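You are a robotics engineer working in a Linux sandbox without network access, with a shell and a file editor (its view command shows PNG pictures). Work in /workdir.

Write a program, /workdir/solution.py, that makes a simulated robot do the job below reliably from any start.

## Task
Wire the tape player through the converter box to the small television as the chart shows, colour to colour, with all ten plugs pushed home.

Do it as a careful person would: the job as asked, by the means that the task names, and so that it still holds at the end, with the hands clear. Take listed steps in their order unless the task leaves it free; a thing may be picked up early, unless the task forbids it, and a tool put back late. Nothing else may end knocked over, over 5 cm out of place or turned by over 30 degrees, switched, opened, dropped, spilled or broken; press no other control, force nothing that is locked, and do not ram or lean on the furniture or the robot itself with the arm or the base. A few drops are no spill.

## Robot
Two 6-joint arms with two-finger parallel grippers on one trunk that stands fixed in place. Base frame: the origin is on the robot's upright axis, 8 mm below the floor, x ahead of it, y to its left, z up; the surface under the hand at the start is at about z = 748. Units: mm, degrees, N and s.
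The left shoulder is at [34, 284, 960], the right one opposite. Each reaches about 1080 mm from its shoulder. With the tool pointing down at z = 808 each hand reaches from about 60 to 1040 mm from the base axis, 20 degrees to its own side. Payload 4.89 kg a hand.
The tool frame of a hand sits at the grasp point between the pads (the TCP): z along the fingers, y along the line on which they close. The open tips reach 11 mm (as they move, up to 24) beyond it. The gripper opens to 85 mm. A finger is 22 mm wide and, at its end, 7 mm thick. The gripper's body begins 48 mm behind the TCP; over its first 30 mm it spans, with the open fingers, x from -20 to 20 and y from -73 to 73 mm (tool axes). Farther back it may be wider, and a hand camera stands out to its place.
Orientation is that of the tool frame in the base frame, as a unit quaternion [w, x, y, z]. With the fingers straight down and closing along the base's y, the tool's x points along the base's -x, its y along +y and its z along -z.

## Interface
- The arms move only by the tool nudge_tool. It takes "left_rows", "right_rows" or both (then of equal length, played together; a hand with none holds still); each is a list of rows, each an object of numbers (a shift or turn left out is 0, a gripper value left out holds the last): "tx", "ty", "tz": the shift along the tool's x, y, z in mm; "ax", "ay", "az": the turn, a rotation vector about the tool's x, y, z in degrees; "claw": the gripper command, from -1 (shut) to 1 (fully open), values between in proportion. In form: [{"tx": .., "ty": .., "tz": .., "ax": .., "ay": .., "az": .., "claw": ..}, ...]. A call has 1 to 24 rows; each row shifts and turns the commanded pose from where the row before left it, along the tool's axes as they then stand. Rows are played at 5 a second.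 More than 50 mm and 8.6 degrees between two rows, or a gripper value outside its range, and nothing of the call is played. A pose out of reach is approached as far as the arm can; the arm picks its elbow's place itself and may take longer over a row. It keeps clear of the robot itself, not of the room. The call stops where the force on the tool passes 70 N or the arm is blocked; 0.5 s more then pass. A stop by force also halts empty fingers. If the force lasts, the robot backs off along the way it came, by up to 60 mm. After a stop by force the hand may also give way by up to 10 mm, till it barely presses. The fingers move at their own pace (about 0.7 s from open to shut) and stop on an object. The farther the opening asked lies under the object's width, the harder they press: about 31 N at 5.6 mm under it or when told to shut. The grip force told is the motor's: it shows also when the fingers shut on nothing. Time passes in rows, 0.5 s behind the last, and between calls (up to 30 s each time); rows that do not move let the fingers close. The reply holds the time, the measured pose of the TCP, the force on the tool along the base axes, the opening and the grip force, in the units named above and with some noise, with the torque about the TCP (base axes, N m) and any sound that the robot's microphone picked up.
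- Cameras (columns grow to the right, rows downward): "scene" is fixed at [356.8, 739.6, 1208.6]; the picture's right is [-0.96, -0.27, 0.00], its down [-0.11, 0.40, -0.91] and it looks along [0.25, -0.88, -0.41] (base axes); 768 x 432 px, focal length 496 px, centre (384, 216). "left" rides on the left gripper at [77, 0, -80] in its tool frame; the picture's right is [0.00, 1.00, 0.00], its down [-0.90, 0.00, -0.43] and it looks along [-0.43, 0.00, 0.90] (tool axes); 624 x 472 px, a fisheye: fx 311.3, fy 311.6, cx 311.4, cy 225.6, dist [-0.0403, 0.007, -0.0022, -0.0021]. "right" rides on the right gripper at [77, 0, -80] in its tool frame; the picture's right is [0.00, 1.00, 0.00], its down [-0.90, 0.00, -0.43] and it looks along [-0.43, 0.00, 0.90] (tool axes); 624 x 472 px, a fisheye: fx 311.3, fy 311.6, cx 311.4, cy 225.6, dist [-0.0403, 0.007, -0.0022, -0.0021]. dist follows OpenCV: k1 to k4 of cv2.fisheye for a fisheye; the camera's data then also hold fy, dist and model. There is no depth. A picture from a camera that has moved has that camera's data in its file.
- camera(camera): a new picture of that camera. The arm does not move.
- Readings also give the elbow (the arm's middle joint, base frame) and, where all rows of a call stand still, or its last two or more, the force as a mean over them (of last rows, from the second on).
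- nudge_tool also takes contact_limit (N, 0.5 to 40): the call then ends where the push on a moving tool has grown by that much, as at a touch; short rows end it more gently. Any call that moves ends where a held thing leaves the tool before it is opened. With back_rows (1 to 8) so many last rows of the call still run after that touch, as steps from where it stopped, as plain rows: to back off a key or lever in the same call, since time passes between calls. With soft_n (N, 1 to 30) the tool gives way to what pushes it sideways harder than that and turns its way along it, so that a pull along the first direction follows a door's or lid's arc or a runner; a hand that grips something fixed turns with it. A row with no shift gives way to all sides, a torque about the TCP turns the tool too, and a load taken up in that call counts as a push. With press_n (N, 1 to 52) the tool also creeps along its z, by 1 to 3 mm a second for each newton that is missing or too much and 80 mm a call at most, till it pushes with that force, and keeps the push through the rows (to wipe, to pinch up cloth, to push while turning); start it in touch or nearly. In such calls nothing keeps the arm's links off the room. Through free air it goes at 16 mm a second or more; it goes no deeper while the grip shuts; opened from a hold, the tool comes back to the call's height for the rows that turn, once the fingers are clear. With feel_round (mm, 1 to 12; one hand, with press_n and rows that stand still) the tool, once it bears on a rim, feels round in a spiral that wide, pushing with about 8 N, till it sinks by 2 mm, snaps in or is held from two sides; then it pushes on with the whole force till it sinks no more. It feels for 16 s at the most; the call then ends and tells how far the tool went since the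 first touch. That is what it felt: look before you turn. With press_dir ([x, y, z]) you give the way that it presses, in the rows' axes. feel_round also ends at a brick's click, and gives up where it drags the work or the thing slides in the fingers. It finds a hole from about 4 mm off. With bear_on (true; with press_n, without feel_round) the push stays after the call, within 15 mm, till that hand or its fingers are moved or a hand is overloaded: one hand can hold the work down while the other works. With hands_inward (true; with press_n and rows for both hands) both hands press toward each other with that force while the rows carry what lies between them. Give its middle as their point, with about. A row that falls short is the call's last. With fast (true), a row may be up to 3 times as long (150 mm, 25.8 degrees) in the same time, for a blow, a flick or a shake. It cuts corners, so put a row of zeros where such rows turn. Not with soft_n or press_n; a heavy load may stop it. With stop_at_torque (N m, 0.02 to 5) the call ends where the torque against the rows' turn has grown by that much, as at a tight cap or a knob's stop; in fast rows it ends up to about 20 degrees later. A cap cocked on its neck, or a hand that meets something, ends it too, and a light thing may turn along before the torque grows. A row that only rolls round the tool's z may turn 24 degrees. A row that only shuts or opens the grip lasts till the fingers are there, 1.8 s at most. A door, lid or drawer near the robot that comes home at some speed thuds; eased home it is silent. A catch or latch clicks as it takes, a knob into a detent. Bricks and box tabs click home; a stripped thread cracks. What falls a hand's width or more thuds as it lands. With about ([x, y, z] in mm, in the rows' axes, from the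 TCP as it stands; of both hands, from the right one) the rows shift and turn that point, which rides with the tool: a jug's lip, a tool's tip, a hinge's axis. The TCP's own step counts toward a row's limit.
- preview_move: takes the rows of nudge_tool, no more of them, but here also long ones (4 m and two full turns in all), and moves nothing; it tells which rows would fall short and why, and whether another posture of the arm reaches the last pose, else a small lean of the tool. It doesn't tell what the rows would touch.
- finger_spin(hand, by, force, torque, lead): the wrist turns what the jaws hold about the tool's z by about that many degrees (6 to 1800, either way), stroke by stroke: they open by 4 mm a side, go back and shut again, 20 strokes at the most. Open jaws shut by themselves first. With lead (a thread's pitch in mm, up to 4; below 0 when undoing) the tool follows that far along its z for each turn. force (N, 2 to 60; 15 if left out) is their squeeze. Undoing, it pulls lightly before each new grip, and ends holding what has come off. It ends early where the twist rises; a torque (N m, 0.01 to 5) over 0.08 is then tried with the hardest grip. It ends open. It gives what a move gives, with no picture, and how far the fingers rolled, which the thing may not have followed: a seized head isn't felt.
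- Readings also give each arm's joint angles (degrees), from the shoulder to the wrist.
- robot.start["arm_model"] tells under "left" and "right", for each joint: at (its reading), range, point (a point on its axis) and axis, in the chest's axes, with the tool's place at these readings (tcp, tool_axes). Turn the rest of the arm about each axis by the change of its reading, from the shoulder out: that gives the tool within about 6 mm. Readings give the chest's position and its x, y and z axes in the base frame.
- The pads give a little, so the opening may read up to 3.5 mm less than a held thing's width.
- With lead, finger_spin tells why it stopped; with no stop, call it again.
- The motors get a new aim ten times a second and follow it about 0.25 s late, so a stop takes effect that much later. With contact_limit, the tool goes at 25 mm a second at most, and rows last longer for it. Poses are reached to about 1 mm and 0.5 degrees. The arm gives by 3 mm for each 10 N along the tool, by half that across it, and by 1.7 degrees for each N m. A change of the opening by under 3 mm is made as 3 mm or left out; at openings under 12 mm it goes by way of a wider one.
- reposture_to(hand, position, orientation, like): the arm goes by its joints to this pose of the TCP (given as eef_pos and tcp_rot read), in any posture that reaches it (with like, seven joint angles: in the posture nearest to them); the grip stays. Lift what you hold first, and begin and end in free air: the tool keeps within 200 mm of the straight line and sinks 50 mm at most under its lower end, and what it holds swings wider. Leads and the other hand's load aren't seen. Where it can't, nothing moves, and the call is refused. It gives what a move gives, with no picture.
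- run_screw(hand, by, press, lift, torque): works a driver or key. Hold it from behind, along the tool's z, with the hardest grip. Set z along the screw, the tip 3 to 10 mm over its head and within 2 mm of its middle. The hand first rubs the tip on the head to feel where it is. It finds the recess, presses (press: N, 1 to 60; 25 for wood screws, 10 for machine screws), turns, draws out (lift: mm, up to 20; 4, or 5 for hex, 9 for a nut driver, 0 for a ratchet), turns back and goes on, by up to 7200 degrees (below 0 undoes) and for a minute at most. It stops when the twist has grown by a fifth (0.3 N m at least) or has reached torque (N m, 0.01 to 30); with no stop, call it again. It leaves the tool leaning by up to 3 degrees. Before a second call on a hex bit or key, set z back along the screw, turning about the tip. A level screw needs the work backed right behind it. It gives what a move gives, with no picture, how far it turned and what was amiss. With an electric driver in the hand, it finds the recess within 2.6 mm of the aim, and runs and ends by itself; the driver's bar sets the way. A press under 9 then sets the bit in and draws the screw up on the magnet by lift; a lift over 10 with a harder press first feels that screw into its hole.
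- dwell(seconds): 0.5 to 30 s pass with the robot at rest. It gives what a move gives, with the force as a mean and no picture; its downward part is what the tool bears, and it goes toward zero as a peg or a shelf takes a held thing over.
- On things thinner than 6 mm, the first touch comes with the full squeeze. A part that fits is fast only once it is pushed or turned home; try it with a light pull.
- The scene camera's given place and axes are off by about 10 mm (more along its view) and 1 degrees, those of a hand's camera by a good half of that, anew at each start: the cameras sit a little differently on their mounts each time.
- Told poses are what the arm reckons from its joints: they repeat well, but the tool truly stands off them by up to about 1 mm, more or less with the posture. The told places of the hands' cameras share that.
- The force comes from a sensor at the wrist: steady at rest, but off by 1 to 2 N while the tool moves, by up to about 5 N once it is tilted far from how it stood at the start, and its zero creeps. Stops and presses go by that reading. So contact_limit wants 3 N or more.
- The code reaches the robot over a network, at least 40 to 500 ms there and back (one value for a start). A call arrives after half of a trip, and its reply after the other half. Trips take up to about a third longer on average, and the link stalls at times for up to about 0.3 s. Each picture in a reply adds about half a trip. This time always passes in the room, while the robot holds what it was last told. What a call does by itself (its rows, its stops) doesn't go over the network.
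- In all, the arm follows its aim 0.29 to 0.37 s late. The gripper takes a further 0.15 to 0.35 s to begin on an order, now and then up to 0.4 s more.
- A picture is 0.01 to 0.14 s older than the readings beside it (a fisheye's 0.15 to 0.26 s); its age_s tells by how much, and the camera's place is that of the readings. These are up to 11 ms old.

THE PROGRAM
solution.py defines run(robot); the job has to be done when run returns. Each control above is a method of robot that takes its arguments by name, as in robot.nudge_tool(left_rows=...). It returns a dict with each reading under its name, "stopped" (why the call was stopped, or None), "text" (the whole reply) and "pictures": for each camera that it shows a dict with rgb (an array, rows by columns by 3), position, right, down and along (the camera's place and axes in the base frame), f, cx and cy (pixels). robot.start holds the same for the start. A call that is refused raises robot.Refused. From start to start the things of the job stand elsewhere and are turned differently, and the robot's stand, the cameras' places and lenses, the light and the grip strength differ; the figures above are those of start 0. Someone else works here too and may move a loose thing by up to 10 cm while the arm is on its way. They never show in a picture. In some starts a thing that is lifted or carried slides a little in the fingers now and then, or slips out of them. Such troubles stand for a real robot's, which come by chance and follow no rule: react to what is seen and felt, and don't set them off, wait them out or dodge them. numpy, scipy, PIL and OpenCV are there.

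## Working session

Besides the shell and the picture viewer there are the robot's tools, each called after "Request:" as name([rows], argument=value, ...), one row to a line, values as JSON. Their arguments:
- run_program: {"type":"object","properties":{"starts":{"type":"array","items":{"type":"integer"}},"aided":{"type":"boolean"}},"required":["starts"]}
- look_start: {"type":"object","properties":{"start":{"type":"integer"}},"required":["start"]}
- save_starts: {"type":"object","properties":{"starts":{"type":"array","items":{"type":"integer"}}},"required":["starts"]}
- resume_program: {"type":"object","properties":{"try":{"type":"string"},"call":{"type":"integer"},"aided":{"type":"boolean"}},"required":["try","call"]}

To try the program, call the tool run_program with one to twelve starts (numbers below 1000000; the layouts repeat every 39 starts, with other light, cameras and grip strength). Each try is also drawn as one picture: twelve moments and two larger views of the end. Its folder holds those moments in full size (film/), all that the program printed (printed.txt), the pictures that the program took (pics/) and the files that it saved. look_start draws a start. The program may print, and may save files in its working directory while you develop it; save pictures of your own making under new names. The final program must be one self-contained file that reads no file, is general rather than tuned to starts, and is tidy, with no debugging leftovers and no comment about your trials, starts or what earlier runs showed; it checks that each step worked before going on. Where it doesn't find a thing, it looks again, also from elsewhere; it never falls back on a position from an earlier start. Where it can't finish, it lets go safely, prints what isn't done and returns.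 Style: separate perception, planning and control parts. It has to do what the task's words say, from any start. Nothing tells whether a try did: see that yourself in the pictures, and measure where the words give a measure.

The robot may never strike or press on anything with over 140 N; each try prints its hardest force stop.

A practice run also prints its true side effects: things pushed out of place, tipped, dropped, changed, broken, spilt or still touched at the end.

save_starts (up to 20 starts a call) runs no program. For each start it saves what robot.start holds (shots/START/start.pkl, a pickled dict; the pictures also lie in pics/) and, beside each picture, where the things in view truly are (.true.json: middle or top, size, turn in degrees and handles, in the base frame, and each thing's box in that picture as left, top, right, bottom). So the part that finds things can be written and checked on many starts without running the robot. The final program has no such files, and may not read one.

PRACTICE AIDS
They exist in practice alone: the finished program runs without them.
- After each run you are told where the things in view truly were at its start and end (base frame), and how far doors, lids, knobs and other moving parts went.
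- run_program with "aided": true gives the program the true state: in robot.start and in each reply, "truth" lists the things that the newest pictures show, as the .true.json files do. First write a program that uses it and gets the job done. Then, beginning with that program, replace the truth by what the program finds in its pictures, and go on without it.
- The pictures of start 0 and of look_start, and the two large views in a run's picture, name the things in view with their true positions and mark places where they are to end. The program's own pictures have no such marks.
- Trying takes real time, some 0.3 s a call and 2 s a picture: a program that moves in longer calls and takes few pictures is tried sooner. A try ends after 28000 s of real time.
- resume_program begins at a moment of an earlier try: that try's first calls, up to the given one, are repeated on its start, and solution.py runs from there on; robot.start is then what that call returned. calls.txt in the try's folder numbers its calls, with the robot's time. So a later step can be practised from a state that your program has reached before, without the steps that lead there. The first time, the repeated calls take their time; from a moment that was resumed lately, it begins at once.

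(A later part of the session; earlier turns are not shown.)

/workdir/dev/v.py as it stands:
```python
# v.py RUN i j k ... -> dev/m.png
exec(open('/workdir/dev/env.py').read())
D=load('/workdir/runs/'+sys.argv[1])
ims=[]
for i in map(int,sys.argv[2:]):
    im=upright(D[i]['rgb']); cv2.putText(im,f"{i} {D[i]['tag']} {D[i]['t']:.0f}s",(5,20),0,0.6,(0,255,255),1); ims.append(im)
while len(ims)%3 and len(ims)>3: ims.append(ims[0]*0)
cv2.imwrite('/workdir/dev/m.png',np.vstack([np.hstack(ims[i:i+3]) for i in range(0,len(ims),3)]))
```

Request:
run_program(starts=[37,19,0,28,23,20,7,9,14,24,29,38], aided=true)

```text
start 37: the program ran to its end; ended at 1093 s after 740 calls; force stops 0; side effects: none; picture: runs/013_start37/film.png
truly, at the start (base frame, mm): white audio lead middle [616.0, 264.0, 748.0]; white audio plug middle [695.0, 373.0, 751.0], turned -60.0 degrees; white audio plug middle [749.0, 277.0, 751.0], turned -60.0 degrees; yellow video lead middle [632.0, 112.0, 748.0]; yellow video plug middle [764.0, 137.0, 751.0], turned -104.0 degrees; yellow video plug middle [738.0, 30.0, 751.0], turned -104.0 degrees; red audio lead middle [729.0, -48.0, 749.0]; red audio plug middle [846.0, 18.0, 751.0], turned -87.0 degrees; red audio plug middle [852.0, -92.0, 751.0], turned -87.0 degrees; black picture lead middle [668.0, -185.0, 748.0]; black picture plug middle [760.0, -92.0, 751.0], turned -69.0 degrees; black picture plug middle [799.0, -194.0, 751.0], turned -69.0 degrees; grey power lead middle [645.0, -313.0, 748.0]; grey power plug middle [755.0, -240.0, 751.0], turned -81.0 degrees; grey power plug middle [772.0, -349.0, 751.0], turned -81.0 degrees; small television middle [977.0, -313.0, 844.0], turned -96.0 degrees
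truly, at the end (base frame, mm): white audio lead middle [767.0, 135.0, 768.0]; white audio plug middle [892.0, 226.0, 788.0], turned -86.0 degrees; white audio plug middle [875.0, 48.0, 787.0], turned -88.0 degrees; yellow video lead middle [778.0, 138.0, 766.0]; yellow video plug middle [889.0, 266.0, 787.0], turned -86.0 degrees; yellow video plug middle [877.0, 8.0, 788.0], turned -88.0 degrees; red audio lead middle [767.0, 140.0, 765.0]; red audio plug middle [894.0, 187.0, 787.0], turned -86.0 degrees; red audio plug middle [873.0, 88.0, 787.0], turned -88.0 degrees; black picture lead middle [777.0, -154.0, 765.0]; black picture plug middle [876.0, -47.0, 787.0], turned -87.0 degrees; black picture plug middle [898.0, -254.0, 787.0], turned -97.0 degrees; grey power lead middle [774.0, -153.0, 767.0]; grey power plug middle [879.0, -97.0, 787.0], turned -88.0 degrees; grey power plug middle [903.0, -205.0, 788.0], turned -96.0 degrees
red lead: the red plug in the player isn't home
red lead: stopped in row 1 (left hand): the held thing left the tool; the commanded pose i
red lead: stopped in row 1 (left hand): the held thing left the tool; the commanded pose i
All ten plugs are home.

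start 19: the program ran to its end; ended at 947 s after 628 calls; force stops 0; side effects: none; picture: runs/013_start19/film.png
truly, at the start (base frame, mm): white audio lead middle [641.0, 239.0, 737.0]; white audio plug middle [722.0, 345.0, 740.0], turned -62.0 degrees; white audio plug middle [774.0, 248.0, 740.0], turned -62.0 degrees; yellow video lead middle [613.0, 180.0, 738.0]; yellow video plug middle [689.0, 290.0, 740.0], turned -58.0 degrees; yellow video plug middle [747.0, 197.0, 740.0], turned -59.0 degrees; red audio lead middle [685.0, 40.0, 738.0]; red audio plug middle [794.0, 117.0, 740.0], turned -79.0 degrees; red audio plug middle [816.0, 8.0, 740.0], turned -80.0 degrees; black picture lead middle [682.0, -31.0, 737.0]; black picture plug middle [770.0, 67.0, 740.0], turned -67.0 degrees; black picture plug middle [813.0, -34.0, 740.0], turned -67.0 degrees; grey power lead middle [630.0, -115.0, 738.0]; grey power plug middle [758.0, -98.0, 740.0], turned -110.0 degrees; grey power plug middle [729.0, -205.0, 740.0], turned -107.0 degrees; small television middle [959.0, -246.0, 833.0], turned -91.0 degrees
truly, at the end (base frame, mm): white audio lead middle [719.0, 203.0, 755.0]; white audio plug middle [828.0, 289.0, 777.0], turned -84.0 degrees; white audio plug middle [839.0, 112.0, 776.0], turned -86.0 degrees; yellow video lead middle [731.0, 186.0, 755.0]; yellow video plug middle [824.0, 329.0, 776.0], turned -84.0 degrees; yellow video plug middle [842.0, 72.0, 776.0], turned -85.0 degrees; red audio lead middle [740.0, 141.0, 751.0]; red audio plug middle [832.0, 249.0, 776.0], turned -84.0 degrees; red audio plug middle [835.0, 152.0, 776.0], turned -85.0 degrees; black picture lead middle [750.0, -97.0, 754.0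]; black picture plug middle [844.0, 17.0, 776.0], turned -85.0 degrees; black picture plug middle [876.0, -193.0, 776.0], turned -92.0 degrees; grey power lead middle [746.0, -94.0, 754.0]; grey power plug middle [848.0, -33.0, 775.0], turned -85.0 degrees; grey power plug middle [877.0, -144.0, 776.0], turned -91.0 degrees
All ten plugs are home.

start 0: the program ran to its end; ended at 922 s after 627 calls; force stops 0; side effects: none; picture: runs/013_start0/film.png
truly, at the start (base frame, mm): white audio lead middle [554.0, 274.0, 750.0]; white audio plug middle [674.0, 333.0, 754.0], turned -88.0 degrees; white audio plug middle [678.0, 223.0, 754.0], turned -88.0 degrees; yellow video lead middle [585.0, 147.0, 750.0]; yellow video plug middle [719.0, 158.0, 754.0], turned -110.0 degrees; yellow video plug middle [682.0, 55.0, 754.0], turned -110.0 degrees; red audio lead middle [574.0, -23.0, 750.0]; red audio plug middle [705.0, 5.0, 754.0], turned -102.0 degrees; red audio plug middle [682.0, -102.0, 754.0], turned -102.0 degrees; black picture lead middle [474.0, -80.0, 751.0]; black picture plug middle [591.0, -20.0, 754.0], turned -87.0 degrees; black picture plug middle [595.0, -130.0, 754.0], turned -88.0 degrees; grey power lead middle [504.0, -375.0, 750.0]; grey power plug middle [623.0, -317.0, 754.0], turned -89.0 degrees; grey power plug middle [625.0, -428.0, 754.0], turned -89.0 degrees; small television middle [789.0, -357.0, 847.0], turned -93.0 degrees
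truly, at the end (base frame, mm): white audio lead middle [633.0, 87.0, 770.0]; white audio plug middle [759.0, 169.0, 790.0], turned -94.0 degrees; white audio plug middle [737.0, -13.0, 790.0], turned -95.0 degrees; yellow video lead middle [645.0, 88.0, 767.0]; yellow video plug middle [762.0, 209.0, 790.0], turned -94.0 degrees; yellow video plug middle [733.0, -53.0, 790.0], turned -95.0 degrees; red audio lead middle [632.0, 81.0, 763.0]; red audio plug middle [757.0, 129.0, 790.0], turned -94.0 degrees; red audio plug middle [740.0, 26.0, 790.0], turned -95.0 degrees; black picture lead middle [606.0, -194.0, 767.0]; black picture plug middle [726.0, -108.0, 790.0], turned -95.0 degrees; black picture plug middle [707.0, -302.0, 789.0], turned -95.0 degrees; grey power lead middle [599.0, -192.0, 769.0]; grey power plug middle [722.0, -158.0, 790.0], turned -95.0 degrees; grey power plug middle [710.0, -252.0, 790.0], turned -93.0 degrees; small television middle [789.0, -357.0, 847.0], turned -93.0 degrees
All ten plugs are home.

start 28: the program ran to its end; ended at 948 s after 611 calls; force stops 0; side effects: none; picture: runs/013_start28/film.png
truly, at the start (base frame, mm): white audio lead middle [545.0, 315.0, 742.0]; white audio plug middle [665.0, 374.0, 746.0], turned -88.0 degrees; white audio plug middle [668.0, 264.0, 746.0], turned -88.0 degrees; yellow video lead middle [522.0, 175.0, 742.0]; yellow video plug middle [656.0, 185.0, 746.0], turned -110.0 degrees; yellow video plug middle [618.0, 82.0, 746.0], turned -110.0 degrees; red audio lead middle [587.0, -52.0, 743.0]; red audio plug middle [705.0, 9.0, 746.0], turned -87.0 degrees; red audio plug middle [713.0, -101.0, 746.0], turned -87.0 degrees; black picture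 lead middle [589.0, -71.0, 742.0]; black picture plug middle [718.0, -37.0, 745.0], turned -100.0 degrees; black picture plug middle [696.0, -145.0, 745.0], turned -100.0 degrees; grey power lead middle [418.0, -246.0, 735.0]; grey power plug middle [538.0, -193.0, 746.0], turned -91.0 degrees; grey power plug middle [535.0, -303.0, 745.0], turned -91.0 degrees; small television middle [800.0, -358.0, 838.0], turned -103.0 degrees
truly, at the end (base frame, mm): white audio lead middle [638.0, 102.0, 762.0]; white audio plug middle [756.0, 191.0, 782.0], turned -91.0 degrees; white audio plug middle [752.0, 9.0, 781.0], turned -94.0 degrees; yellow video lead middle [649.0, 103.0, 760.0]; yellow video plug middle [757.0, 231.0, 781.0], turned -91.0 degrees; yellow video plug middle [749.0, -31.0, 781.0], turned -95.0 degrees; red audio lead middle [636.0, 97.0, 758.0]; red audio plug middle [754.0, 151.0, 781.0], turned -92.0 degrees; red audio plug middle [755.0, 49.0, 781.0], turned -94.0 degrees; black picture lead middle [625.0, -176.0, 760.0]; black picture plug middle [743.0, -86.0, 781.0], turned -93.0 degrees; black picture plug middle [728.0, -291.0, 781.0], turned -103.0 degrees; grey power lead middle [623.0, -174.0, 762.0]; grey power plug middle [739.0, -136.0, 781.0], turned -94.0 degrees; grey power plug middle [739.0, -242.0, 782.0], turned -103.0 degrees; small television middle [800.0, -358.0, 838.0], turned -103.0 degrees
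All ten plugs are home.

start 23: the program ran to its end; ended at 1877 s after 1051 calls; force stops 0; side effects: none; picture: runs/013_start23/film.png
truly, at the start (base frame, mm): white audio lead middle [569.0, 154.0, 741.0]; white audio plug middle [698.0, 188.0, 747.0], turned -99.0 degrees; white audio plug middle [681.0, 81.0, 747.0], turned -99.0 degrees; yellow video lead middle [655.0, -5.0, 744.0]; yellow video plug middle [787.0, 20.0, 747.0], turned -104.0 degrees; yellow video plug middle [761.0, -87.0, 747.0], turned -104.0 degrees; red audio lead middle [697.0, -15.0, 748.0]; red audio plug middle [815.0, -43.0, 747.0], turned -117.0 degrees; red audio plug middle [765.0, -141.0, 747.0], turned -117.0 degrees; black picture lead middle [559.0, -147.0, 742.0]; black picture plug middle [675.0, -84.0, 747.0], turned -86.0 degrees; black picture plug middle [682.0, -194.0, 747.0], turned -86.0 degrees; grey power lead middle [672.0, -481.0, 744.0]; grey power plug middle [766.0, -388.0, 747.0], turned -70.0 degrees; grey power plug middle [803.0, -492.0, 747.0], turned -70.0 degrees; small television middle [929.0, -413.0, 840.0], turned -94.0 degrees
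truly, at the end (base frame, mm): white audio lead middle [751.0, 45.0, 763.0]; white audio plug middle [882.0, 133.0, 783.0], turned -93.0 degrees; white audio plug middle [849.0, -47.0, 783.0], turned -94.0 degrees; yellow video lead middle [782.0, 40.0, 785.0]; yellow video plug middle [884.0, 173.0, 783.0], turned -93.0 degrees; yellow video plug middle [847.0, -87.0, 783.0], turned -94.0 degrees; red audio lead middle [756.0, 28.0, 768.0]; red audio plug middle [880.0, 93.0, 783.0], turned -93.0 degrees; red audio plug middle [852.0, -7.0, 783.0], turned -93.0 degrees; black picture lead middle [747.0, -248.0, 759.0]; black picture plug middle [841.0, -142.0, 783.0], turned -93.0 degrees; black picture plug middle [872.0, -355.0, 783.0], turned -103.0 degrees; grey power lead middle [742.0, -254.0, 754.0]; grey power plug middle [838.0, -192.0, 783.0], turned -94.0 degrees; grey power plug middle [875.0, -307.0, 773.0], turned -96.0 degrees
grey lead: the grey plug in the television isn't home
grey lead: the grey plug in the television has come out
grey lead: the socket can't be seen
grey lead: the socket can't be seen
grey lead: the socket can't be seen
grey lead: the socket can't be seen
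grey lead: the socket can't be seen
grey lead: the socket can't be seen
grey lead: the socket can't be seen
grey lead: the socket can't be seen
grey lead: the socket can't be seen
grey lead: the socket can't be seen
grey lead: the socket can't be seen
grey lead: the socket can't be seen
Not done: grey plug in the television

start 20: the program ran to its end; ended at 1530 s after 1010 calls; force stops 0; side effects: none; picture: runs/013_start20/film.png
truly, at the start (base frame, mm): white audio lead middle [568.0, 197.0, 735.0]; white audio plug middle [691.0, 246.0, 739.0], turned -92.0 degrees; white audio plug middle [688.0, 136.0, 740.0], turned -94.0 degrees; yellow video lead middle [666.0, 164.0, 736.0]; yellow video plug middle [791.0, 214.0, 739.0], turned -93.0 degrees; yellow video plug middle [786.0, 104.0, 739.0], turned -93.0 degrees; red audio lead middle [674.0, -32.0, 736.0]; red audio plug middle [781.0, 49.0, 739.0], turned -77.0 degrees; red audio plug middle [805.0, -59.0, 739.0], turned -77.0 degrees; black picture lead middle [672.0, -92.0, 737.0]; black picture plug middle [777.0, -13.0, 739.0], turned -77.0 degrees; black picture plug middle [800.0, -120.0, 739.0], turned -79.0 degrees; grey power lead middle [630.0, -277.0, 736.0]; grey power plug middle [762.0, -266.0, 739.0], turned -110.0 degrees; grey power plug middle [724.0, -369.0, 739.0], turned -110.0 degrees; small television middle [963.0, -339.0, 832.0], turned -91.0 degrees
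truly, at the end (base frame, mm): white audio lead middle [736.0, 111.0, 758.0]; white audio plug middle [859.0, 203.0, 775.0], turned -82.0 degrees; white audio plug middle [844.0, 17.0, 775.0], turned -87.0 degrees; yellow video lead middle [778.0, 105.0, 766.0]; yellow video plug middle [854.0, 242.0, 775.0], turned -82.0 degrees; yellow video plug middle [846.0, -23.0, 775.0], turned -87.0 degrees; red audio lead middle [765.0, 71.0, 760.0]; red audio plug middle [865.0, 163.0, 775.0], turned -82.0 degrees; red audio plug middle [841.0, 57.0, 775.0], turned -87.0 degrees; black picture lead middle [754.0, -186.0, 754.0]; black picture plug middle [846.0, -78.0, 776.0], turned -87.0 degrees; black picture plug middle [880.0, -287.0, 775.0], turned -91.0 degrees; grey power lead middle [720.0, -254.0, 746.0]; grey power plug middle [765.0, -265.0, 739.0], turned -128.0 degrees; grey power plug middle [881.0, -237.0, 775.0], turned -91.0 degrees
grey lead: the plug isn't where it was seen
grey lead: the plug isn't where it was seen
grey lead: the plug isn't where it was seen
grey lead: the plug isn't where it was seen
grey lead: the fingers shut to 2 mm instead of 12 mm
grey lead: stopped in row 1 (right hand): the force on the tool changed by as much as was 
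grey lead: the plug isn't where it was seen
grey lead: the plug isn't where it was seen
grey lead: the plug isn't where it was seen
grey lead: the plug isn't where it was seen
grey lead: the plug isn't where it was seen
grey lead: the plug isn't where it was seen
grey lead: the plug isn't where it was seen
grey lead: the plug isn't where it was seen
Not done: grey plug in the converter

start 7: the program ran to its end; ended at 976 s after 655 calls; force stops 0; side effects: none; picture: runs/013_start7/film.png
truly, at the start (base frame, mm): white audio lead middle [477.0, 361.0, 736.0]; white audio plug middle [593.0, 427.0, 741.0], turned -84.0 degrees; white audio plug middle [603.0, 319.0, 741.0], turned -84.0 degrees; yellow video lead middle [562.0, 232.0, 737.0]; yellow video plug middle [690.0, 271.0, 741.0], turned -98.0 degrees; yellow video plug middle [676.0, 162.0, 741.0], turned -98.0 degrees; red audio lead middle [594.0, -41.0, 743.0]; red audio plug middle [697.0, 40.0, 741.0], turned -75.0 degrees; red audio plug middle [725.0, -66.0, 741.0], turned -76.0 degrees; black picture lead middle [500.0, 6.0, 737.0]; black picture plug middle [629.0, 31.0, 740.0], turned -104.0 degrees; black picture plug middle [603.0, -76.0, 740.0], turned -104.0 degrees; grey power lead middle [568.0, -186.0, 737.0]; grey power plug middle [673.0, -106.0, 741.0], turned -78.0 degrees; grey power plug middle [697.0, -214.0, 740.0], turned -78.0 degrees; small television middle [848.0, -251.0, 833.0], turned -99.0 degrees
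truly, at the end (base frame, mm): white audio lead middle [641.0, 176.0, 756.0]; white audio plug middle [754.0, 279.0, 777.0], turned -85.0 degrees; white audio plug middle [759.0, 91.0, 776.0], turned -89.0 degrees; yellow video lead middle [653.0, 181.0, 755.0]; yellow video plug middle [750.0, 319.0, 776.0], turned -85.0 degrees; yellow video plug middle [760.0, 51.0, 776.0], turned -89.0 degrees; red audio lead middle [641.0, 179.0, 759.0]; red audio plug middle [757.0, 239.0, 776.0], turned -86.0 degrees; red audio plug middle [758.0, 131.0, 776.0], turned -88.0 degrees; black picture lead middle [653.0, -94.0, 755.0]; black picture plug middle [759.0, -4.0, 776.0], turned -88.0 degrees; black picture plug middle [773.0, -188.0, 776.0], turned -101.0 degrees; grey power lead middle [654.0, -92.0, 755.0]; grey power plug middle [761.0, -54.0, 776.0], turned -89.0 degrees; grey power plug middle [781.0, -139.0, 777.0], turned -99.0 degrees
All ten plugs are home.

start 9: the program ran to its end; ended at 1024 s after 700 calls; force stops 0; side effects: none; picture: runs/013_start9/film.png
truly, at the start (base frame, mm): white audio lead middle [587.0, 204.0, 737.0]; white audio plug middle [691.0, 289.0, 740.0], turned -75.0 degrees; white audio plug middle [719.0, 183.0, 740.0], turned -75.0 degrees; yellow video lead middle [460.0, 20.0, 732.0]; yellow video plug middle [593.0, 15.0, 740.0], turned -116.0 degrees; yellow video plug middle [548.0, -74.0, 740.0], turned -109.0 degrees; red audio lead middle [552.0, -228.0, 738.0]; red audio plug middle [661.0, -150.0, 740.0], turned -78.0 degrees; red audio plug middle [683.0, -257.0, 740.0], turned -78.0 degrees; black picture lead middle [537.0, -149.0, 737.0]; black picture plug middle [653.0,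 -87.0, 740.0], turned -86.0 degrees; black picture plug middle [660.0, -197.0, 740.0], turned -87.0 degrees; grey power lead middle [463.0, -270.0, 737.0]; grey power plug middle [593.0, -247.0, 740.0], turned -103.0 degrees; grey power plug middle [565.0, -352.0, 740.0], turned -105.0 degrees; small television middle [815.0, -429.0, 833.0], turned -94.0 degrees
truly, at the end (base frame, mm): white audio lead middle [648.0, 27.0, 755.0]; white audio plug middle [770.0, 110.0, 777.0], turned -94.0 degrees; white audio plug middle [757.0, -69.0, 776.0], turned -94.0 degrees; yellow video lead middle [660.0, 28.0, 755.0]; yellow video plug middle [773.0, 149.0, 776.0], turned -93.0 degrees; yellow video plug middle [755.0, -109.0, 777.0], turned -94.0 degrees; red audio lead middle [680.0, -41.0, 760.0]; red audio plug middle [768.0, 69.0, 776.0], turned -93.0 degrees; red audio plug middle [760.0, -30.0, 776.0], turned -93.0 degrees; black picture lead middle [648.0, -233.0, 754.0]; black picture plug middle [748.0, -164.0, 776.0], turned -95.0 degrees; black picture plug middle [734.0, -373.0, 776.0], turned -96.0 degrees; grey power lead middle [624.0, -264.0, 755.0]; grey power plug middle [745.0, -214.0, 776.0], turned -94.0 degrees; grey power plug middle [737.0, -324.0, 776.0], turned -94.0 degrees; small television middle [815.0, -429.0, 833.0], turned -94.0 degrees
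grey lead: stopped in row 2 (right hand): the force on the tool changed by as much as was 
All ten plugs are home.

start 14: the program ran to its end; ended at 1271 s after 770 calls; force stops 0; side effects: none; picture: runs/013_start14/film.png
truly, at the start (base frame, mm): white audio lead middle [443.0, 203.0, 729.0]; white audio plug middle [575.0, 213.0, 740.0], turned -110.0 degrees; white audio plug middle [538.0, 110.0, 740.0], turned -110.0 degrees; yellow video lead middle [576.0, 102.0, 736.0]; yellow video plug middle [705.0, 140.0, 740.0], turned -98.0 degrees; yellow video plug middle [690.0, 31.0, 740.0], turned -98.0 degrees; red audio lead middle [566.0, -146.0, 737.0]; red audio plug middle [693.0, -103.0, 740.0], turned -98.0 degrees; red audio plug middle [678.0, -212.0, 740.0], turned -98.0 degrees; black picture lead middle [459.0, -172.0, 736.0]; black picture plug middle [541.0, -70.0, 739.0], turned -63.0 degrees; black picture plug middle [590.0, -168.0, 739.0], turned -63.0 degrees; grey power lead middle [509.0, -390.0, 736.0]; grey power plug middle [626.0, -330.0, 740.0], turned -88.0 degrees; grey power plug middle [630.0, -440.0, 739.0], turned -88.0 degrees; small television middle [784.0, -424.0, 832.0], turned -97.0 degrees
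truly, at the end (base frame, mm): white audio lead middle [634.0, 43.0, 753.0]; white audio plug middle [762.0, 125.0, 775.0], turned -91.0 degrees; white audio plug middle [735.0, -55.0, 775.0], turned -94.0 degrees; yellow video lead middle [644.0, 45.0, 752.0]; yellow video plug middle [763.0, 165.0, 775.0], turned -91.0 degrees; yellow video plug middle [732.0, -95.0, 775.0], turned -95.0 degrees; red audio lead middle [634.0, 28.0, 751.0]; red audio plug middle [761.0, 85.0, 775.0], turned -91.0 degrees; red audio plug middle [738.0, -15.0, 775.0], turned -94.0 degrees; black picture lead middle [607.0, -247.0, 753.0]; black picture plug middle [725.0, -150.0, 775.0], turned -94.0 degrees; black picture plug middle [706.0, -365.0, 775.0], turned -97.0 degrees; grey power lead middle [601.0, -243.0, 752.0]; grey power plug middle [722.0, -199.0, 775.0], turned -95.0 degrees; grey power plug middle [712.0, -315.0, 775.0], turned -97.0 degrees; small television middle [784.0, -424.0, 832.0], turned -97.0 degrees
solution.py:1610: RuntimeWarning: invalid value encountered in arccos
  return g and f"open {g.opening} snags {g.snags} cost {g.cost:.0f} tilt {np.degrees(np.arccos(-g.tool.R[2,2])):.0f} entry {g.entry}"
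white lead: stopped in row 2 (right hand): the force on the tool changed by as much as was
All ten plugs are home.

start 24: the program ran to its end; ended at 990 s after 734 calls; force stops 0; side effects: none; picture: runs/013_start24/film.png
truly, at the start (base frame, mm): white audio lead middle [675.0, 191.0, 748.0]; white audio plug middle [805.0, 224.0, 751.0], turned -100.0 degrees; white audio plug middle [786.0, 115.0, 751.0], turned -100.0 degrees; yellow video lead middle [673.0, 41.0, 748.0]; yellow video plug middle [818.0, 52.0, 751.0], turned -110.0 degrees; yellow video plug middle [756.0, -50.0, 751.0], turned -102.0 degrees; red audio lead middle [636.0, -56.0, 749.0]; red audio plug middle [763.0, -10.0, 751.0], turned -94.0 degrees; red audio plug middle [752.0, -120.0, 751.0], turned -94.0 degrees; black picture lead middle [633.0, -193.0, 748.0]; black picture plug middle [759.0, -155.0, 751.0], turned -98.0 degrees; black picture plug middle [745.0, -264.0, 751.0], turned -98.0 degrees; grey power lead middle [534.0, -396.0, 747.0]; grey power plug middle [625.0, -301.0, 751.0], turned -69.0 degrees; grey power plug middle [665.0, -404.0, 751.0], turned -69.0 degrees; small television middle [878.0, -368.0, 844.0], turned -100.0 degrees
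truly, at the end (base frame, mm): white audio lead middle [760.0, 78.0, 766.0]; white audio plug middle [900.0, 142.0, 787.0], turned -89.0 degrees; white audio plug middle [847.0, -29.0, 787.0], turned -96.0 degrees; yellow video lead middle [766.0, 66.0, 767.0]; yellow video plug middle [898.0, 181.0, 787.0], turned -88.0 degrees; yellow video plug middle [843.0, -69.0, 787.0], turned -96.0 degrees; red audio lead middle [760.0, 71.0, 765.0]; red audio plug middle [901.0, 102.0, 787.0], turned -88.0 degrees; red audio plug middle [851.0, 10.0, 787.0], turned -95.0 degrees; black picture lead middle [708.0, -198.0, 765.0]; black picture plug middle [835.0, -124.0, 787.0], turned -94.0 degrees; black picture plug middle [804.0, -303.0, 787.0], turned -101.0 degrees; grey power lead middle [707.0, -191.0, 768.0]; grey power plug middle [831.0, -173.0, 787.0], turned -96.0 degrees; grey power plug middle [813.0, -255.0, 788.0], turned -100.0 degrees
All ten plugs are home.

start 29: the program ran to its end; ended at 907 s after 655 calls; force stops 0; side effects: none; picture: runs/013_start29/film.png
truly, at the start (base frame, mm): white audio lead middle [694.0, 221.0, 739.0]; white audio plug middle [784.0, 321.0, 742.0], turned -67.0 degrees; white audio plug middle [827.0, 220.0, 742.0], turned -66.0 degrees; yellow video lead middle [631.0, 135.0, 740.0]; yellow video plug middle [773.0, 151.0, 743.0], turned -105.0 degrees; yellow video plug middle [724.0, 55.0, 742.0], turned -101.0 degrees; red audio lead middle [645.0, -210.0, 739.0]; red audio plug middle [758.0, -141.0, 742.0], turned -84.0 degrees; red audio plug middle [774.0, -250.0, 742.0], turned -83.0 degrees; black picture lead middle [601.0, -221.0, 740.0]; black picture plug middle [728.0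, -188.0, 742.0], turned -104.0 degrees; black picture plug middle [707.0, -300.0, 742.0], turned -96.0 degrees; grey power lead middle [605.0, -430.0, 739.0]; grey power plug middle [728.0, -382.0, 742.0], turned -93.0 degrees; grey power plug middle [722.0, -492.0, 742.0], turned -93.0 degrees; small television middle [896.0, -411.0, 835.0], turned -100.0 degrees
truly, at the end (base frame, mm): white audio lead middle [728.0, 49.0, 758.0]; white audio plug middle [855.0, 127.0, 778.0], turned -94.0 degrees; white audio plug middle [832.0, -48.0, 778.0], turned -95.0 degrees; yellow video lead middle [739.0, 50.0, 756.0]; yellow video plug middle [858.0, 166.0, 778.0], turned -94.0 degrees; yellow video plug middle [828.0, -88.0, 778.0], turned -96.0 degrees; red audio lead middle [726.0, 40.0, 754.0]; red audio plug middle [852.0, 87.0, 778.0], turned -94.0 degrees; red audio plug middle [836.0, -9.0, 778.0], turned -95.0 degrees; black picture lead middle [710.0, -237.0, 756.0]; black picture plug middle [821.0, -143.0, 778.0], turned -94.0 degrees; black picture plug middle [821.0, -347.0, 778.0], turned -100.0 degrees; grey power lead middle [706.0, -236.0, 758.0]; grey power plug middle [816.0, -193.0, 778.0], turned -96.0 degrees; grey power plug middle [830.0, -298.0, 779.0], turned -100.0 degrees
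All ten plugs are home.

start 38: the program ran to its end; ended at 907 s after 639 calls; force stops 0; side effects: none; picture: runs/013_start38/film.png
truly, at the start (base frame, mm): white audio lead middle [636.0, 168.0, 745.0]; white audio plug middle [770.0, 177.0, 748.0], turned -110.0 degrees; white audio plug middle [731.0, 73.0, 748.0], turned -109.0 degrees; yellow video lead middle [645.0, 44.0, 744.0]; yellow video plug middle [754.0, 123.0, 748.0], turned -81.0 degrees; yellow video plug middle [776.0, 15.0, 748.0], turned -79.0 degrees; red audio lead middle [618.0, -81.0, 744.0]; red audio plug middle [742.0, -30.0, 748.0], turned -92.0 degrees; red audio plug middle [738.0, -140.0, 748.0], turned -92.0 degrees; black picture lead middle [621.0, -129.0, 745.0]; black picture plug middle [751.0, -93.0, 748.0], turned -96.0 degrees; black picture plug middle [727.0, -200.0, 748.0], turned -99.0 degrees; grey power lead middle [641.0, -344.0, 744.0]; grey power plug middle [772.0, -365.0, 748.0], turned -124.0 degrees; grey power plug middle [710.0, -457.0, 748.0], turned -124.0 degrees; small television middle [911.0, -405.0, 841.0], turned -86.0 degrees
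truly, at the end (base frame, mm): white audio lead middle [716.0, 40.0, 762.0]; white audio plug middle [832.0, 131.0, 784.0], turned -89.0 degrees; white audio plug middle [830.0, -50.0, 784.0], turned -89.0 degrees; yellow video lead middle [729.0, 36.0, 760.0]; yellow video plug middle [832.0, 170.0, 784.0], turned -89.0 degrees; yellow video plug middle [830.0, -90.0, 784.0], turned -89.0 degrees; red audio lead middle [713.0, 29.0, 760.0]; red audio plug middle [832.0, 91.0, 784.0], turned -89.0 degrees; red audio plug middle [829.0, -11.0, 784.0], turned -89.0 degrees; black picture lead middle [720.0, -241.0, 760.0]; black picture plug middle [828.0, -146.0, 784.0], turned -89.0 degrees; black picture plug middle [823.0, -362.0, 784.0], turned -86.0 degrees; grey power lead middle [708.0, -251.0, 764.0]; grey power plug middle [829.0, -195.0, 784.0], turned -89.0 degrees; grey power plug middle [819.0, -312.0, 784.0], turned -86.0 degrees
All ten plugs are home.
```

```bash
cd /workdir; grep -v "SHORT" runs/013_start23/log.txt | sed 's/  */ /g; s/\[ /[/g; s/ \]/]/g' | awk '/===== black plug in the tel/{p=1} p{print; if(++n>75) exit}' | cut -c1-170
```

```text
[242s v42] ===== black plug in the television right
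[249s v44] mouth 0.8 [-0.3 -0.06 -0.04] -0.2
[261s v48] close ['hdmi [683 -194 747] y4 p2 s0.98 err[0.4 0.3 -0.2] 0 2']
[261s v48] grasp open 37 snags 0 cost -2 tilt 32 entry None cord 25 tries 1
[277s v50] gripped 20.8 [-0.57 -0.24 -0.68]
[293s v52] held 0.95 nose [0.4 -0. 0.1] TRUE [-0.1 0. 1.] pitch -2 nose [-0.1 0. 0.2]
[307s v52] STOP stopped in row 8 (left hand): the force on the tool changed by as much as was asked; the commanded pose now lies on the row's line [2.2 -1.2 -1.1]
[311s v52] braced [0.58 -0.74 -0.34] [-2. -1.09 -14.35] [4.27 -1.83 33.06]
[317s v52] cmd 2.5 [-2.3 0.5 0.] [-0.6 0.4 0.2] 
[318s v52] cmd 2.5 [-0.2 0.5 -0.1] [-0.6 0.1 0.] 
[320s v52] cmd 2.5 [1.3 -0.1 0.9] [-4.5 0.3 3.] 
[321s v52] cmd 0.3 [1.3 -0.2 1.1] [-4.2 0.5 1.5] 
[322s v52] cmd 2.5 [3. 0. 0.9] [-9.8 -0.7 2.1] 
[323s v52] cmd 1.4 [3.5 -0. 1.2] [-13.1 0.9 0.7] 
[325s v52] cmd 1.4 [4.4 -0.1 1.3] [-14.8 -0.2 0.2] 
[326s v52] cmd 1.4 [4.6 0. 1.3] [-17.9 -0.5 2.3] 
[327s v52] cmd 1.4 [5.6 0.1 1.5] [-18.2 -1.1 0.8] 
[328s v52] cmd 1.4 [5.7 0. 1.6] [-23.6 -0.1 2.1] 
[330s v52] cmd 1.4 [5.9 0. 1.8] [-25.9 -1. 1.2] 
[331s v52] cmd 1.4 [8.7 0. 1.5] [-20.7 1.3 -0.5] 
[332s v52] HEARD snap
[332s v52] cmd 1.4 [9.8 -0.1 1.4] [-24. 0.4 0.8] snap
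[333s v52] end 9.939519385915851 30.869149847086653
[335s v52] eased [9.9 -0.1 1.4] [-5.1 1. 1.2]
[335s v53] push 0 0 home 9.8 TRUE [-0.1 0.4 0.1] pitch -3 nose [-0.2 0.4 -0.9]
[352s v54] overview 0 ['hdmi [682 -94 747] y74 p0 s0.97 err[-0.5 -0.4 -0.3] 0 0', 'hdmi [509 -476 746] y103 p-5 s0.67 FALSE', 'hdmi [517 -406 747] y-86 p4 s0.66 FALSE']
[352s v54] ===== black plug in the converter right
[359s v56] mouth 1.0 [-0.16 -0.01 0.1] 0.0
[370s v60] close ['hdmi [683 -94 746] y74 p1 s0.98 err[0.1 -0.4 -0.5] -0 1']
[370s v60] grasp open 37 snags 0 cost -2 tilt 15 entry None cord 29 tries 1
[384s v62] gripped 20.8 [-0.56 -0.33 0.36]
[396s v64] held 0.99 nose [0.1 0.1 -0.2] TRUE [-0.1 -0.4 1.] pitch -1 nose [-0.1 -0.2 0.7]
[407s v64] cmd 2.5 [-2.1 0.3 -0.2] [-0. 0.3 0.2] 
[408s v64] cmd 2.5 [-0.1 0.2 -0.2] [-0.1 0.3 0.2] 
[409s v64] cmd 2.5 [1.5 0.3 -0.1] [-2.3 -0. 0.4] 
[410s v64] cmd 2.5 [3.1 0.8 0.] [-6.9 -0. 0.2] 
[412s v64] cmd 2.5 [4.4 0.6 0.2] [-10.9 -0.9 1.] 
[413s v64] cmd 1.4 [5.3 0.5 0.2] [-12.8 0.3 1.3] 
[414s v64] cmd 1.4 [6.7 0.2 0.1] [-10.1 0.2 -1.1] 
[415s v64] HEARD snap
[415s v64] cmd 1.4 [8.3 0.5 -0.1] [-9.2 -1.5 -1.6] snap
[417s v64] end 9.351663615857424 13.353885999487552
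[418s v64] eased [9.4 0.2 0.2] [-1.6 2.1 -0.4]
[418s v65] push 0 0 home 8.3 TRUE [0.4 -0.5 1.] pitch -1 nose [0.4 -0.6 0.6]
[431s v67] overview -170 ['usb [803 -493 747] y19 p-1 s0.95 err[-1.2 -0.7 -0.3] -1 -1', 'barrel [763 -390 747] y19 p-1 s0.95 err[-1.3 -0.6 -0.3] -1 -1', 'usb [891 -230 74
[431s v67] ===== grey plug in the converter right
[438s v69] mouth 1.0 [0.01 -0.02 0.02] 0.0
[450s v73] close ['barrel [763 -389 747] y20 p1 s0.93 err[-0.9 -0.1 0.3] -0 1']
[450s v73] grasp open 28 snags 0 cost -2 tilt 15 entry None cord 29 tries 1
[463s v75] gripped 12.4 [0.28 0.25 -0.24]
[481s v77] held 0.98 nose [-0.2 0.1 -0.1] TRUE [0.7 0. -1.6] pitch 1 nose [0.7 0.1 -1.2]
[492s v77] cmd 2.5 [-2.7 0.2 0.4] [0.2 -0.3 0.2] 
[493s v77] cmd 2.5 [0.1 -0.2 0.2] [-0.7 -0.6 0.4] 
[494s v77] cmd 2.5 [1.7 0.1 0.3] [-3.4 0.1 0.4] 
[496s v77] cmd 2.5 [3.2 0.1 0.5] [-6.2 -0.8 1.2] 
[497s v77] cmd 2.5 [4.4 0.2 0.] [-11. -1.4 1.8] 
[498s v77] cmd 1.4 [4.8 0. 0.] [-12. 0.2 1.] 
[499s v77] cmd 1.4 [6.3 0.2 0.2] [-11.6 -0.2 1.3] 
[501s v77] HEARD snap
[501s v77] cmd 1.4 [8.3 0. 0.3] [-11.6 -0. 1.3] snap
[502s v77] end 9.001444437342986 17.152564446908364
[503s v77] eased [9.1 0.1 0.8] [-4.2 0.6 1.4]
[503s v78] push 0 0 home 8.3 TRUE [1.4 -0.5 -1.5] pitch 4 nose [1.3 -0.7 0.5]
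[512s v79] overview 0 ['usb [793 -466 747] y-47 p0 s0.88 err[-2. 0. -0.3] -1 0', 'usb [891 -230 747] y86 p0 s0.63 FALSE']
[512s v79] ===== grey plug in the television right
[518s v81] mouth 0.66 [-0.32 -0.2 0.09] 0.1
[530s v85] close ['usb [794 -467 748] y-46 p0 s0.98 err[-0.7 -0.3 0.5] 0 0']
[530s v85] grasp open 33 snags 0 cost -2 tilt 30 entry None cord 29 tries 1
[545s v87] gripped 16.7 [-0.42 0.42 0.5]
[560s v89] held 0.97 nose [0.1 -0. 0.4] TRUE [0.6 -0.1 -1.1] pitch 0 nose [0.6 -0.1 -1.1]
[565s v89] no brace 0
[573s v89] cmd 2.5 [-3.2 -0.6 -0.5] [-0.1 -0.2 0.5] 
[574s v89] cmd 2.5 [0.2 -0.8 -0.1] [0.3 -0.1 0.1] 
[575s v89] cmd 2.5 [1.2 -0.2 0.4] [-3.3 -0.5 1.8] 
[576s v89] cmd 2.5 [2.1 -0.3 0.7] [-7.9 0.1 1.4] 
[578s v89] cmd 2.5 [4.7 -0.1 0.7] [-7.3 1. 0.7] 
```

```bash
cd /workdir && W=250 dev/lg 013_start20 | awk '/===== grey/{p=1} p{print; if(++n>62) exit}' | grep -v "mouth\|SHORT"
```

```text
[370s v70] ===== grey plug in the converter right
[386s v76] close []
[386s v76] PRINT grey lead: the plug isn't where it was seen
[410s v81] overview 340 ['usb [725 -370 740] y-20 p-0 s0.97 err[0.7 -0.3 1.] -0 -0', 'barrel [688 247 740] y-0 p-1 s0.82 WRONG whitephono err[0.7 0.4 1.] 2 -1', 'barrel [762 -267 740] y-23 p0 s0.82 err[2.1 -1.4 1.1] -4 0', 'barrel [684 137 740] y-4 p
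[410s v81] ===== grey plug in the converter right
[425s v87] close []
[425s v87] PRINT grey lead: the plug isn't where it was seen
[448s v92] overview 340 ['usb [725 -369 740] y-20 p-0 s0.97 err[0.4 0.2 1.] -0 -0', 'barrel [684 138 740] y-4 p-1 s0.81 WRONG whitephono err[-0.2 1.4 -0.1] 0 1', 'barrel [688 247 740] y-1 p-0 s0.80 WRONG whitephono err[1.4 1.2 1.] 1 -0', 'usb [559 -2
[448s v92] ===== grey plug in the converter right
[463s v98] close []
[463s v98] PRINT grey lead: the plug isn't where it was seen
[486s v103] overview 340 ['usb [725 -369 740] y-21 p-1 s0.97 err[0.2 0.4 1.] -1 -1', 'barrel [689 246 740] y-2 p-0 s0.81 WRONG whitephono err[1.6 -0.1 1.] -0 -0', 'barrel [684 137 740] y-4 p0 s0.77 WRONG whitephono err[-0.3 0.6 -0.1] 0 2', 'barrel [7
[486s v103] ===== grey plug in the converter right
[501s v109] close []
[501s v109] PRINT grey lead: the plug isn't where it was seen
[525s v114] overview 340 ['usb [725 -369 740] y-20 p-0 s0.97 err[0.8 0.1 1.] -0 -0', 'barrel [684 137 740] y-4 p-1 s0.84 WRONG whitephono err[-0. 1.2 -0.1] 0 1', 'barrel [687 247 740] y0 p-1 s0.83 WRONG whitephono err[0.1 1.1 1.] 2 -1', 'barrel [762 
[525s v114] ===== grey plug in the television right
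[541s v120] close ['usb [725 -369 739] y-20 p1 s0.98 err[0.8 0.1 0.3] 0 1']
[541s v120] grasp open 33 snags 0 cost -2 tilt 31 entry None cord 29 tries 1
[553s v122] gripped 17.3 [0.36 0.29 -0.25]
[567s v124] held 0.96 nose [0.2 0. 0.6] TRUE [-0.6 -0.2 -0.2] pitch -0 nose [-0.6 -0.1 -0.3]
[579s v124] STOP stopped in row 8 (left hand): contact [-2.6 0. 4.]
[583s v124] braced [0.44 -0.76 -0.47] [-0.61 1.19 -16.18] [-0.54 -0.44 34.68]
[599s v124] eased [9.2 0.1 0.1] [-3. -0.5 -1.]
[599s v125] push 0 0 home 9.2 TRUE [-1. 0.3 -1.] pitch 1 nose [-1. 0.3 -0.8]
[632s v130] overview 340 ['barrel [684 137 740] y-3 p0 s0.82 WRONG whitephono err[0.3 0.8 -0.1] 1 2', 'barrel [814 -252 740] y17 p1 s0.62 FALSE', 'barrel [764 -263 740] y-30 p2 s0.50 err[-0.4 0.9 1.1] 8 2']
[632s v130] ===== grey plug in the converter right
[647s v136] close ['barrel [684 137 741] y-3 p-1 s0.80 WRONG whitephono err[0.1 0.9 1.] 1 1']
[647s v136] grasp open 18 snags 27 cost 28 tilt 13 entry None cord 26 tries 1
[660s v138] gripped 2.3 [-2.62 1.81 -9.41]
[664s v138] PRINT grey lead: the fingers shut to 2 mm instead of 12 mm
[684s v143] overview 340 ['barrel [687 145 740] y5 p-0 s0.75 WRONG whitephono err[-0.6 0.1 0.9] -1 1', 'barrel [763 -263 740] y-29 p2 s0.64 err[-0.8 0.8 1.1] 9 2', 'barrel [840 -246 740] y11 p1 s0.64 FALSE']
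[684s v143] ===== grey plug in the converter right
[700s v149] close ['barrel [688 145 740] y6 p-1 s0.82 WRONG whitephono err[-0.5 0.2 1.] 0 0']
[700s v149] grasp open 28 snags 6 cost 8 tilt 13 entry None cord 28 tries 2
[700s v149] HAUL open 20.0 snags 0 cost -2 tilt 3 entry None [-36.94 -0. -5.84] by [69.13 -134.57 0.] [0.17 0. 3.19]
[712s v151] gripped 2.3 [0.02 0.04 -0.04]
[728s v153] overview 0 ['barrel [753 12 740] y-18 p-0 s0.92 WRONG whitephono err[0.7 1.1 -0.1] -0 2', 'barrel [839 -247 740] y11 p1 s0.63 FALSE']
[728s v153] ===== grey plug in the converter right
[742s v159] close ['barrel [753 12 740] y-18 p-1 s0.89 WRONG whitephono err[0.1 0.6 -0.2] -0 1']
[742s v159] grasp open 28 snags 7 cost 13 tilt 13 entry [-0. -12. 0.] cord 29 tries 1
[756s v161] gripped 12.4 [-1.95 1.61 -1.77]
[761s v161] STOP stopped in row 1 (right hand): contact [6.6 3.3 -2.9]
[765s v161] STOP stopped in row 5 (right hand): contact [3.9 1.4 2.5]
[766s v161] STOP stopped in row 1 (right hand): contact [4.6 2.2 2.6]
[771s v161] PRINT grey lead: stopped in row 1 (right hand): contact 
[778s v162] overview 0 ['phono [780 105 739] y-4 p-0 s0.93 err[-0.8 0.9 -0.1] 1 -0', 'phono [786 215 739] y-2 p0 s0.92 err[-1.5 0.6 -0.1] 1 0']
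[778s v162] ===== yellow plug in the converter left
[793s v168] close ['phono [781 105 739] y-4 p1 s0.95 err[-0.4 0.6 0.2] 1 1']
[793s v168] grasp open 28 snags 0 cost -2 tilt 15 entry None cord 13 tries 1
[805s v170] gripped 12.4 [0.45 -0.24 0.21]
```

```bash
cd /workdir && grep -v "SHORT" runs/013_start23/log.txt | sed 's/  */ /g; s/\[ /[/g; s/ \]/]/g' | awk -F'[][s]' '$2>577 && $2<690' | cut -c1-170; python dev/v.py 013_start20 65 72 73 74 75 66
```

```text
[578s v89] cmd 2.5 [4.7 -0.1 0.7] [-7.3 1. 0.7] 
[579s v89] cmd 2.5 [7.5 -0.1 0.8] [-7.7 0.9 0.3] 
[580s v89] cmd 2.5 [9.9 0.2 0.7] [-7. 0.6 0.1] 
[581s v89] cmd 2.5 [11.6 0.3 0.6] [-8.8 1.3 1.] 
[582s v89] cmd 1.4 [13.4 0.2 0.6] [-7.7 1.2 1.6] 
[584s v89] cmd 2.5 [16.1 0.4 0.8] [-7.1 1.1 -0.5] 
[585s v89] cmd 2.5 [18.6 0.8 0.9] [-7.5 -1. -0.2] 
[586s v89] eased [18.7 0.6 0.8] [-1.1 2. 2.2]
[586s v90] push 0 0 yielding 18.6 TRUE [0.5 -0.4 -0.5] pitch 1 nose [0.5 -0.3 -0.2]
[596s v92] mouth 0.56 None -4.2
[603s v94] confirm grey plug in the television empty False 0.97 [-7. -1.8 1.2] usb [869 -307 783] y-8 p0 s0.00 err[7.5 1.7 -0.3] -4 0
[613s v94] no brace 0
[617s v94] cmd 2.5 [0.1 0.4 -0.] [-0.2 -0. -0.5] 
[618s v94] cmd 2.5 [2.3 -0.1 -0.2] [-0.9 0.3 -1.1] 
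[619s v94] cmd 2.5 [3.1 -0.2 -0.4] [-8.4 -1.2 -1.] 
[620s v94] cmd 1.4 [4.8 -0.3 -1.1] [-8.1 -0.7 0.] 
[622s v94] cmd 1.4 [5.5 -0.7 -0.8] [-7.8 -0.7 -0.8] 
[623s v94] cmd 2.5 [8.4 -0.4 -1.9] [-8.1 -0.6 -1.4] 
[624s v94] cmd 1.4 [10.3 -0.6 -2.2] [-7.7 -1.4 -1.] 
[625s v94] cmd 2.5 [12.2 -0.6 -2.1] [-7.5 -0.9 -0.9] 
[626s v94] cmd 2.5 [15.1 -1.2 -1.7] [-8.1 -1.1 -0.9] 
[628s v94] cmd 1.4 [16. -1.2 -2.1] [-8.4 -0.5 -0.6] 
[629s v94] cmd 1.4 [18.3 -1.5 -2.] [-7.9 -0.3 -1.1] 
[630s v94] eased [18.3 -1.5 -2.4] [-1.7 0.2 0.2]
[630s v95] push behind yielding 18.3 13.2 usb [869 -307 783] y-8 p0 s0.00 err[-7.2 3.2 2.2] -9 -4
[636s v95] PRINT grey lead: the grey plug in the television isn't home
[642s v97] mouth 0.6 None -3.4
[648s v99] confirm grey plug in the television empty False 0.93 [-5.6 -5.7 -0.8] usb [883 -306 783] y-11 p0 s0.00 err[6.4 3.2 1.1] -11 -5
[658s v99] no brace 0
[661s v99] cmd 2.5 [0.2 0.2 -0.4] [0. 0.4 -0.2] 
[663s v99] cmd 2.5 [3.3 0.1 -0.6] [0.2 -0. -0.] 
[664s v99] cmd 2.5 [5.6 -0.1 -0.3] [0.3 -0. -0.1] 
[665s v99] cmd 2.5 [7.9 -0.1 -0.7] [-0.1 -0.1 -0.] 
[666s v99] cmd 2.5 [11.1 0. -0.8] [-0.3 0.4 -0.] 
[668s v99] cmd 2.5 [13.3 -0. -0.5] [-0.4 0.3 0.3] 
[669s v99] cmd 2.5 [15.7 -0.3 -0.4] [-0.3 0.3 -0.] 
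[670s v99] cmd 2.5 [18. -0.1 -0.2] [-0.4 0.4 0.1] 
[671s v99] cmd 2.5 [20.9 0.2 0.1] [-0.5 -0.4 -0.1] 
[672s v99] eased [20.9 0.1 -0.5] [0.1 -0.1 0.4]
[672s v100] push behind missed 20.9 12.4 usb [883 -306 783] y-11 p0 s0.00 err[10.4 2. 7.] -3 -32
[678s v100] PRINT grey lead: the grey plug in the television has come out
```

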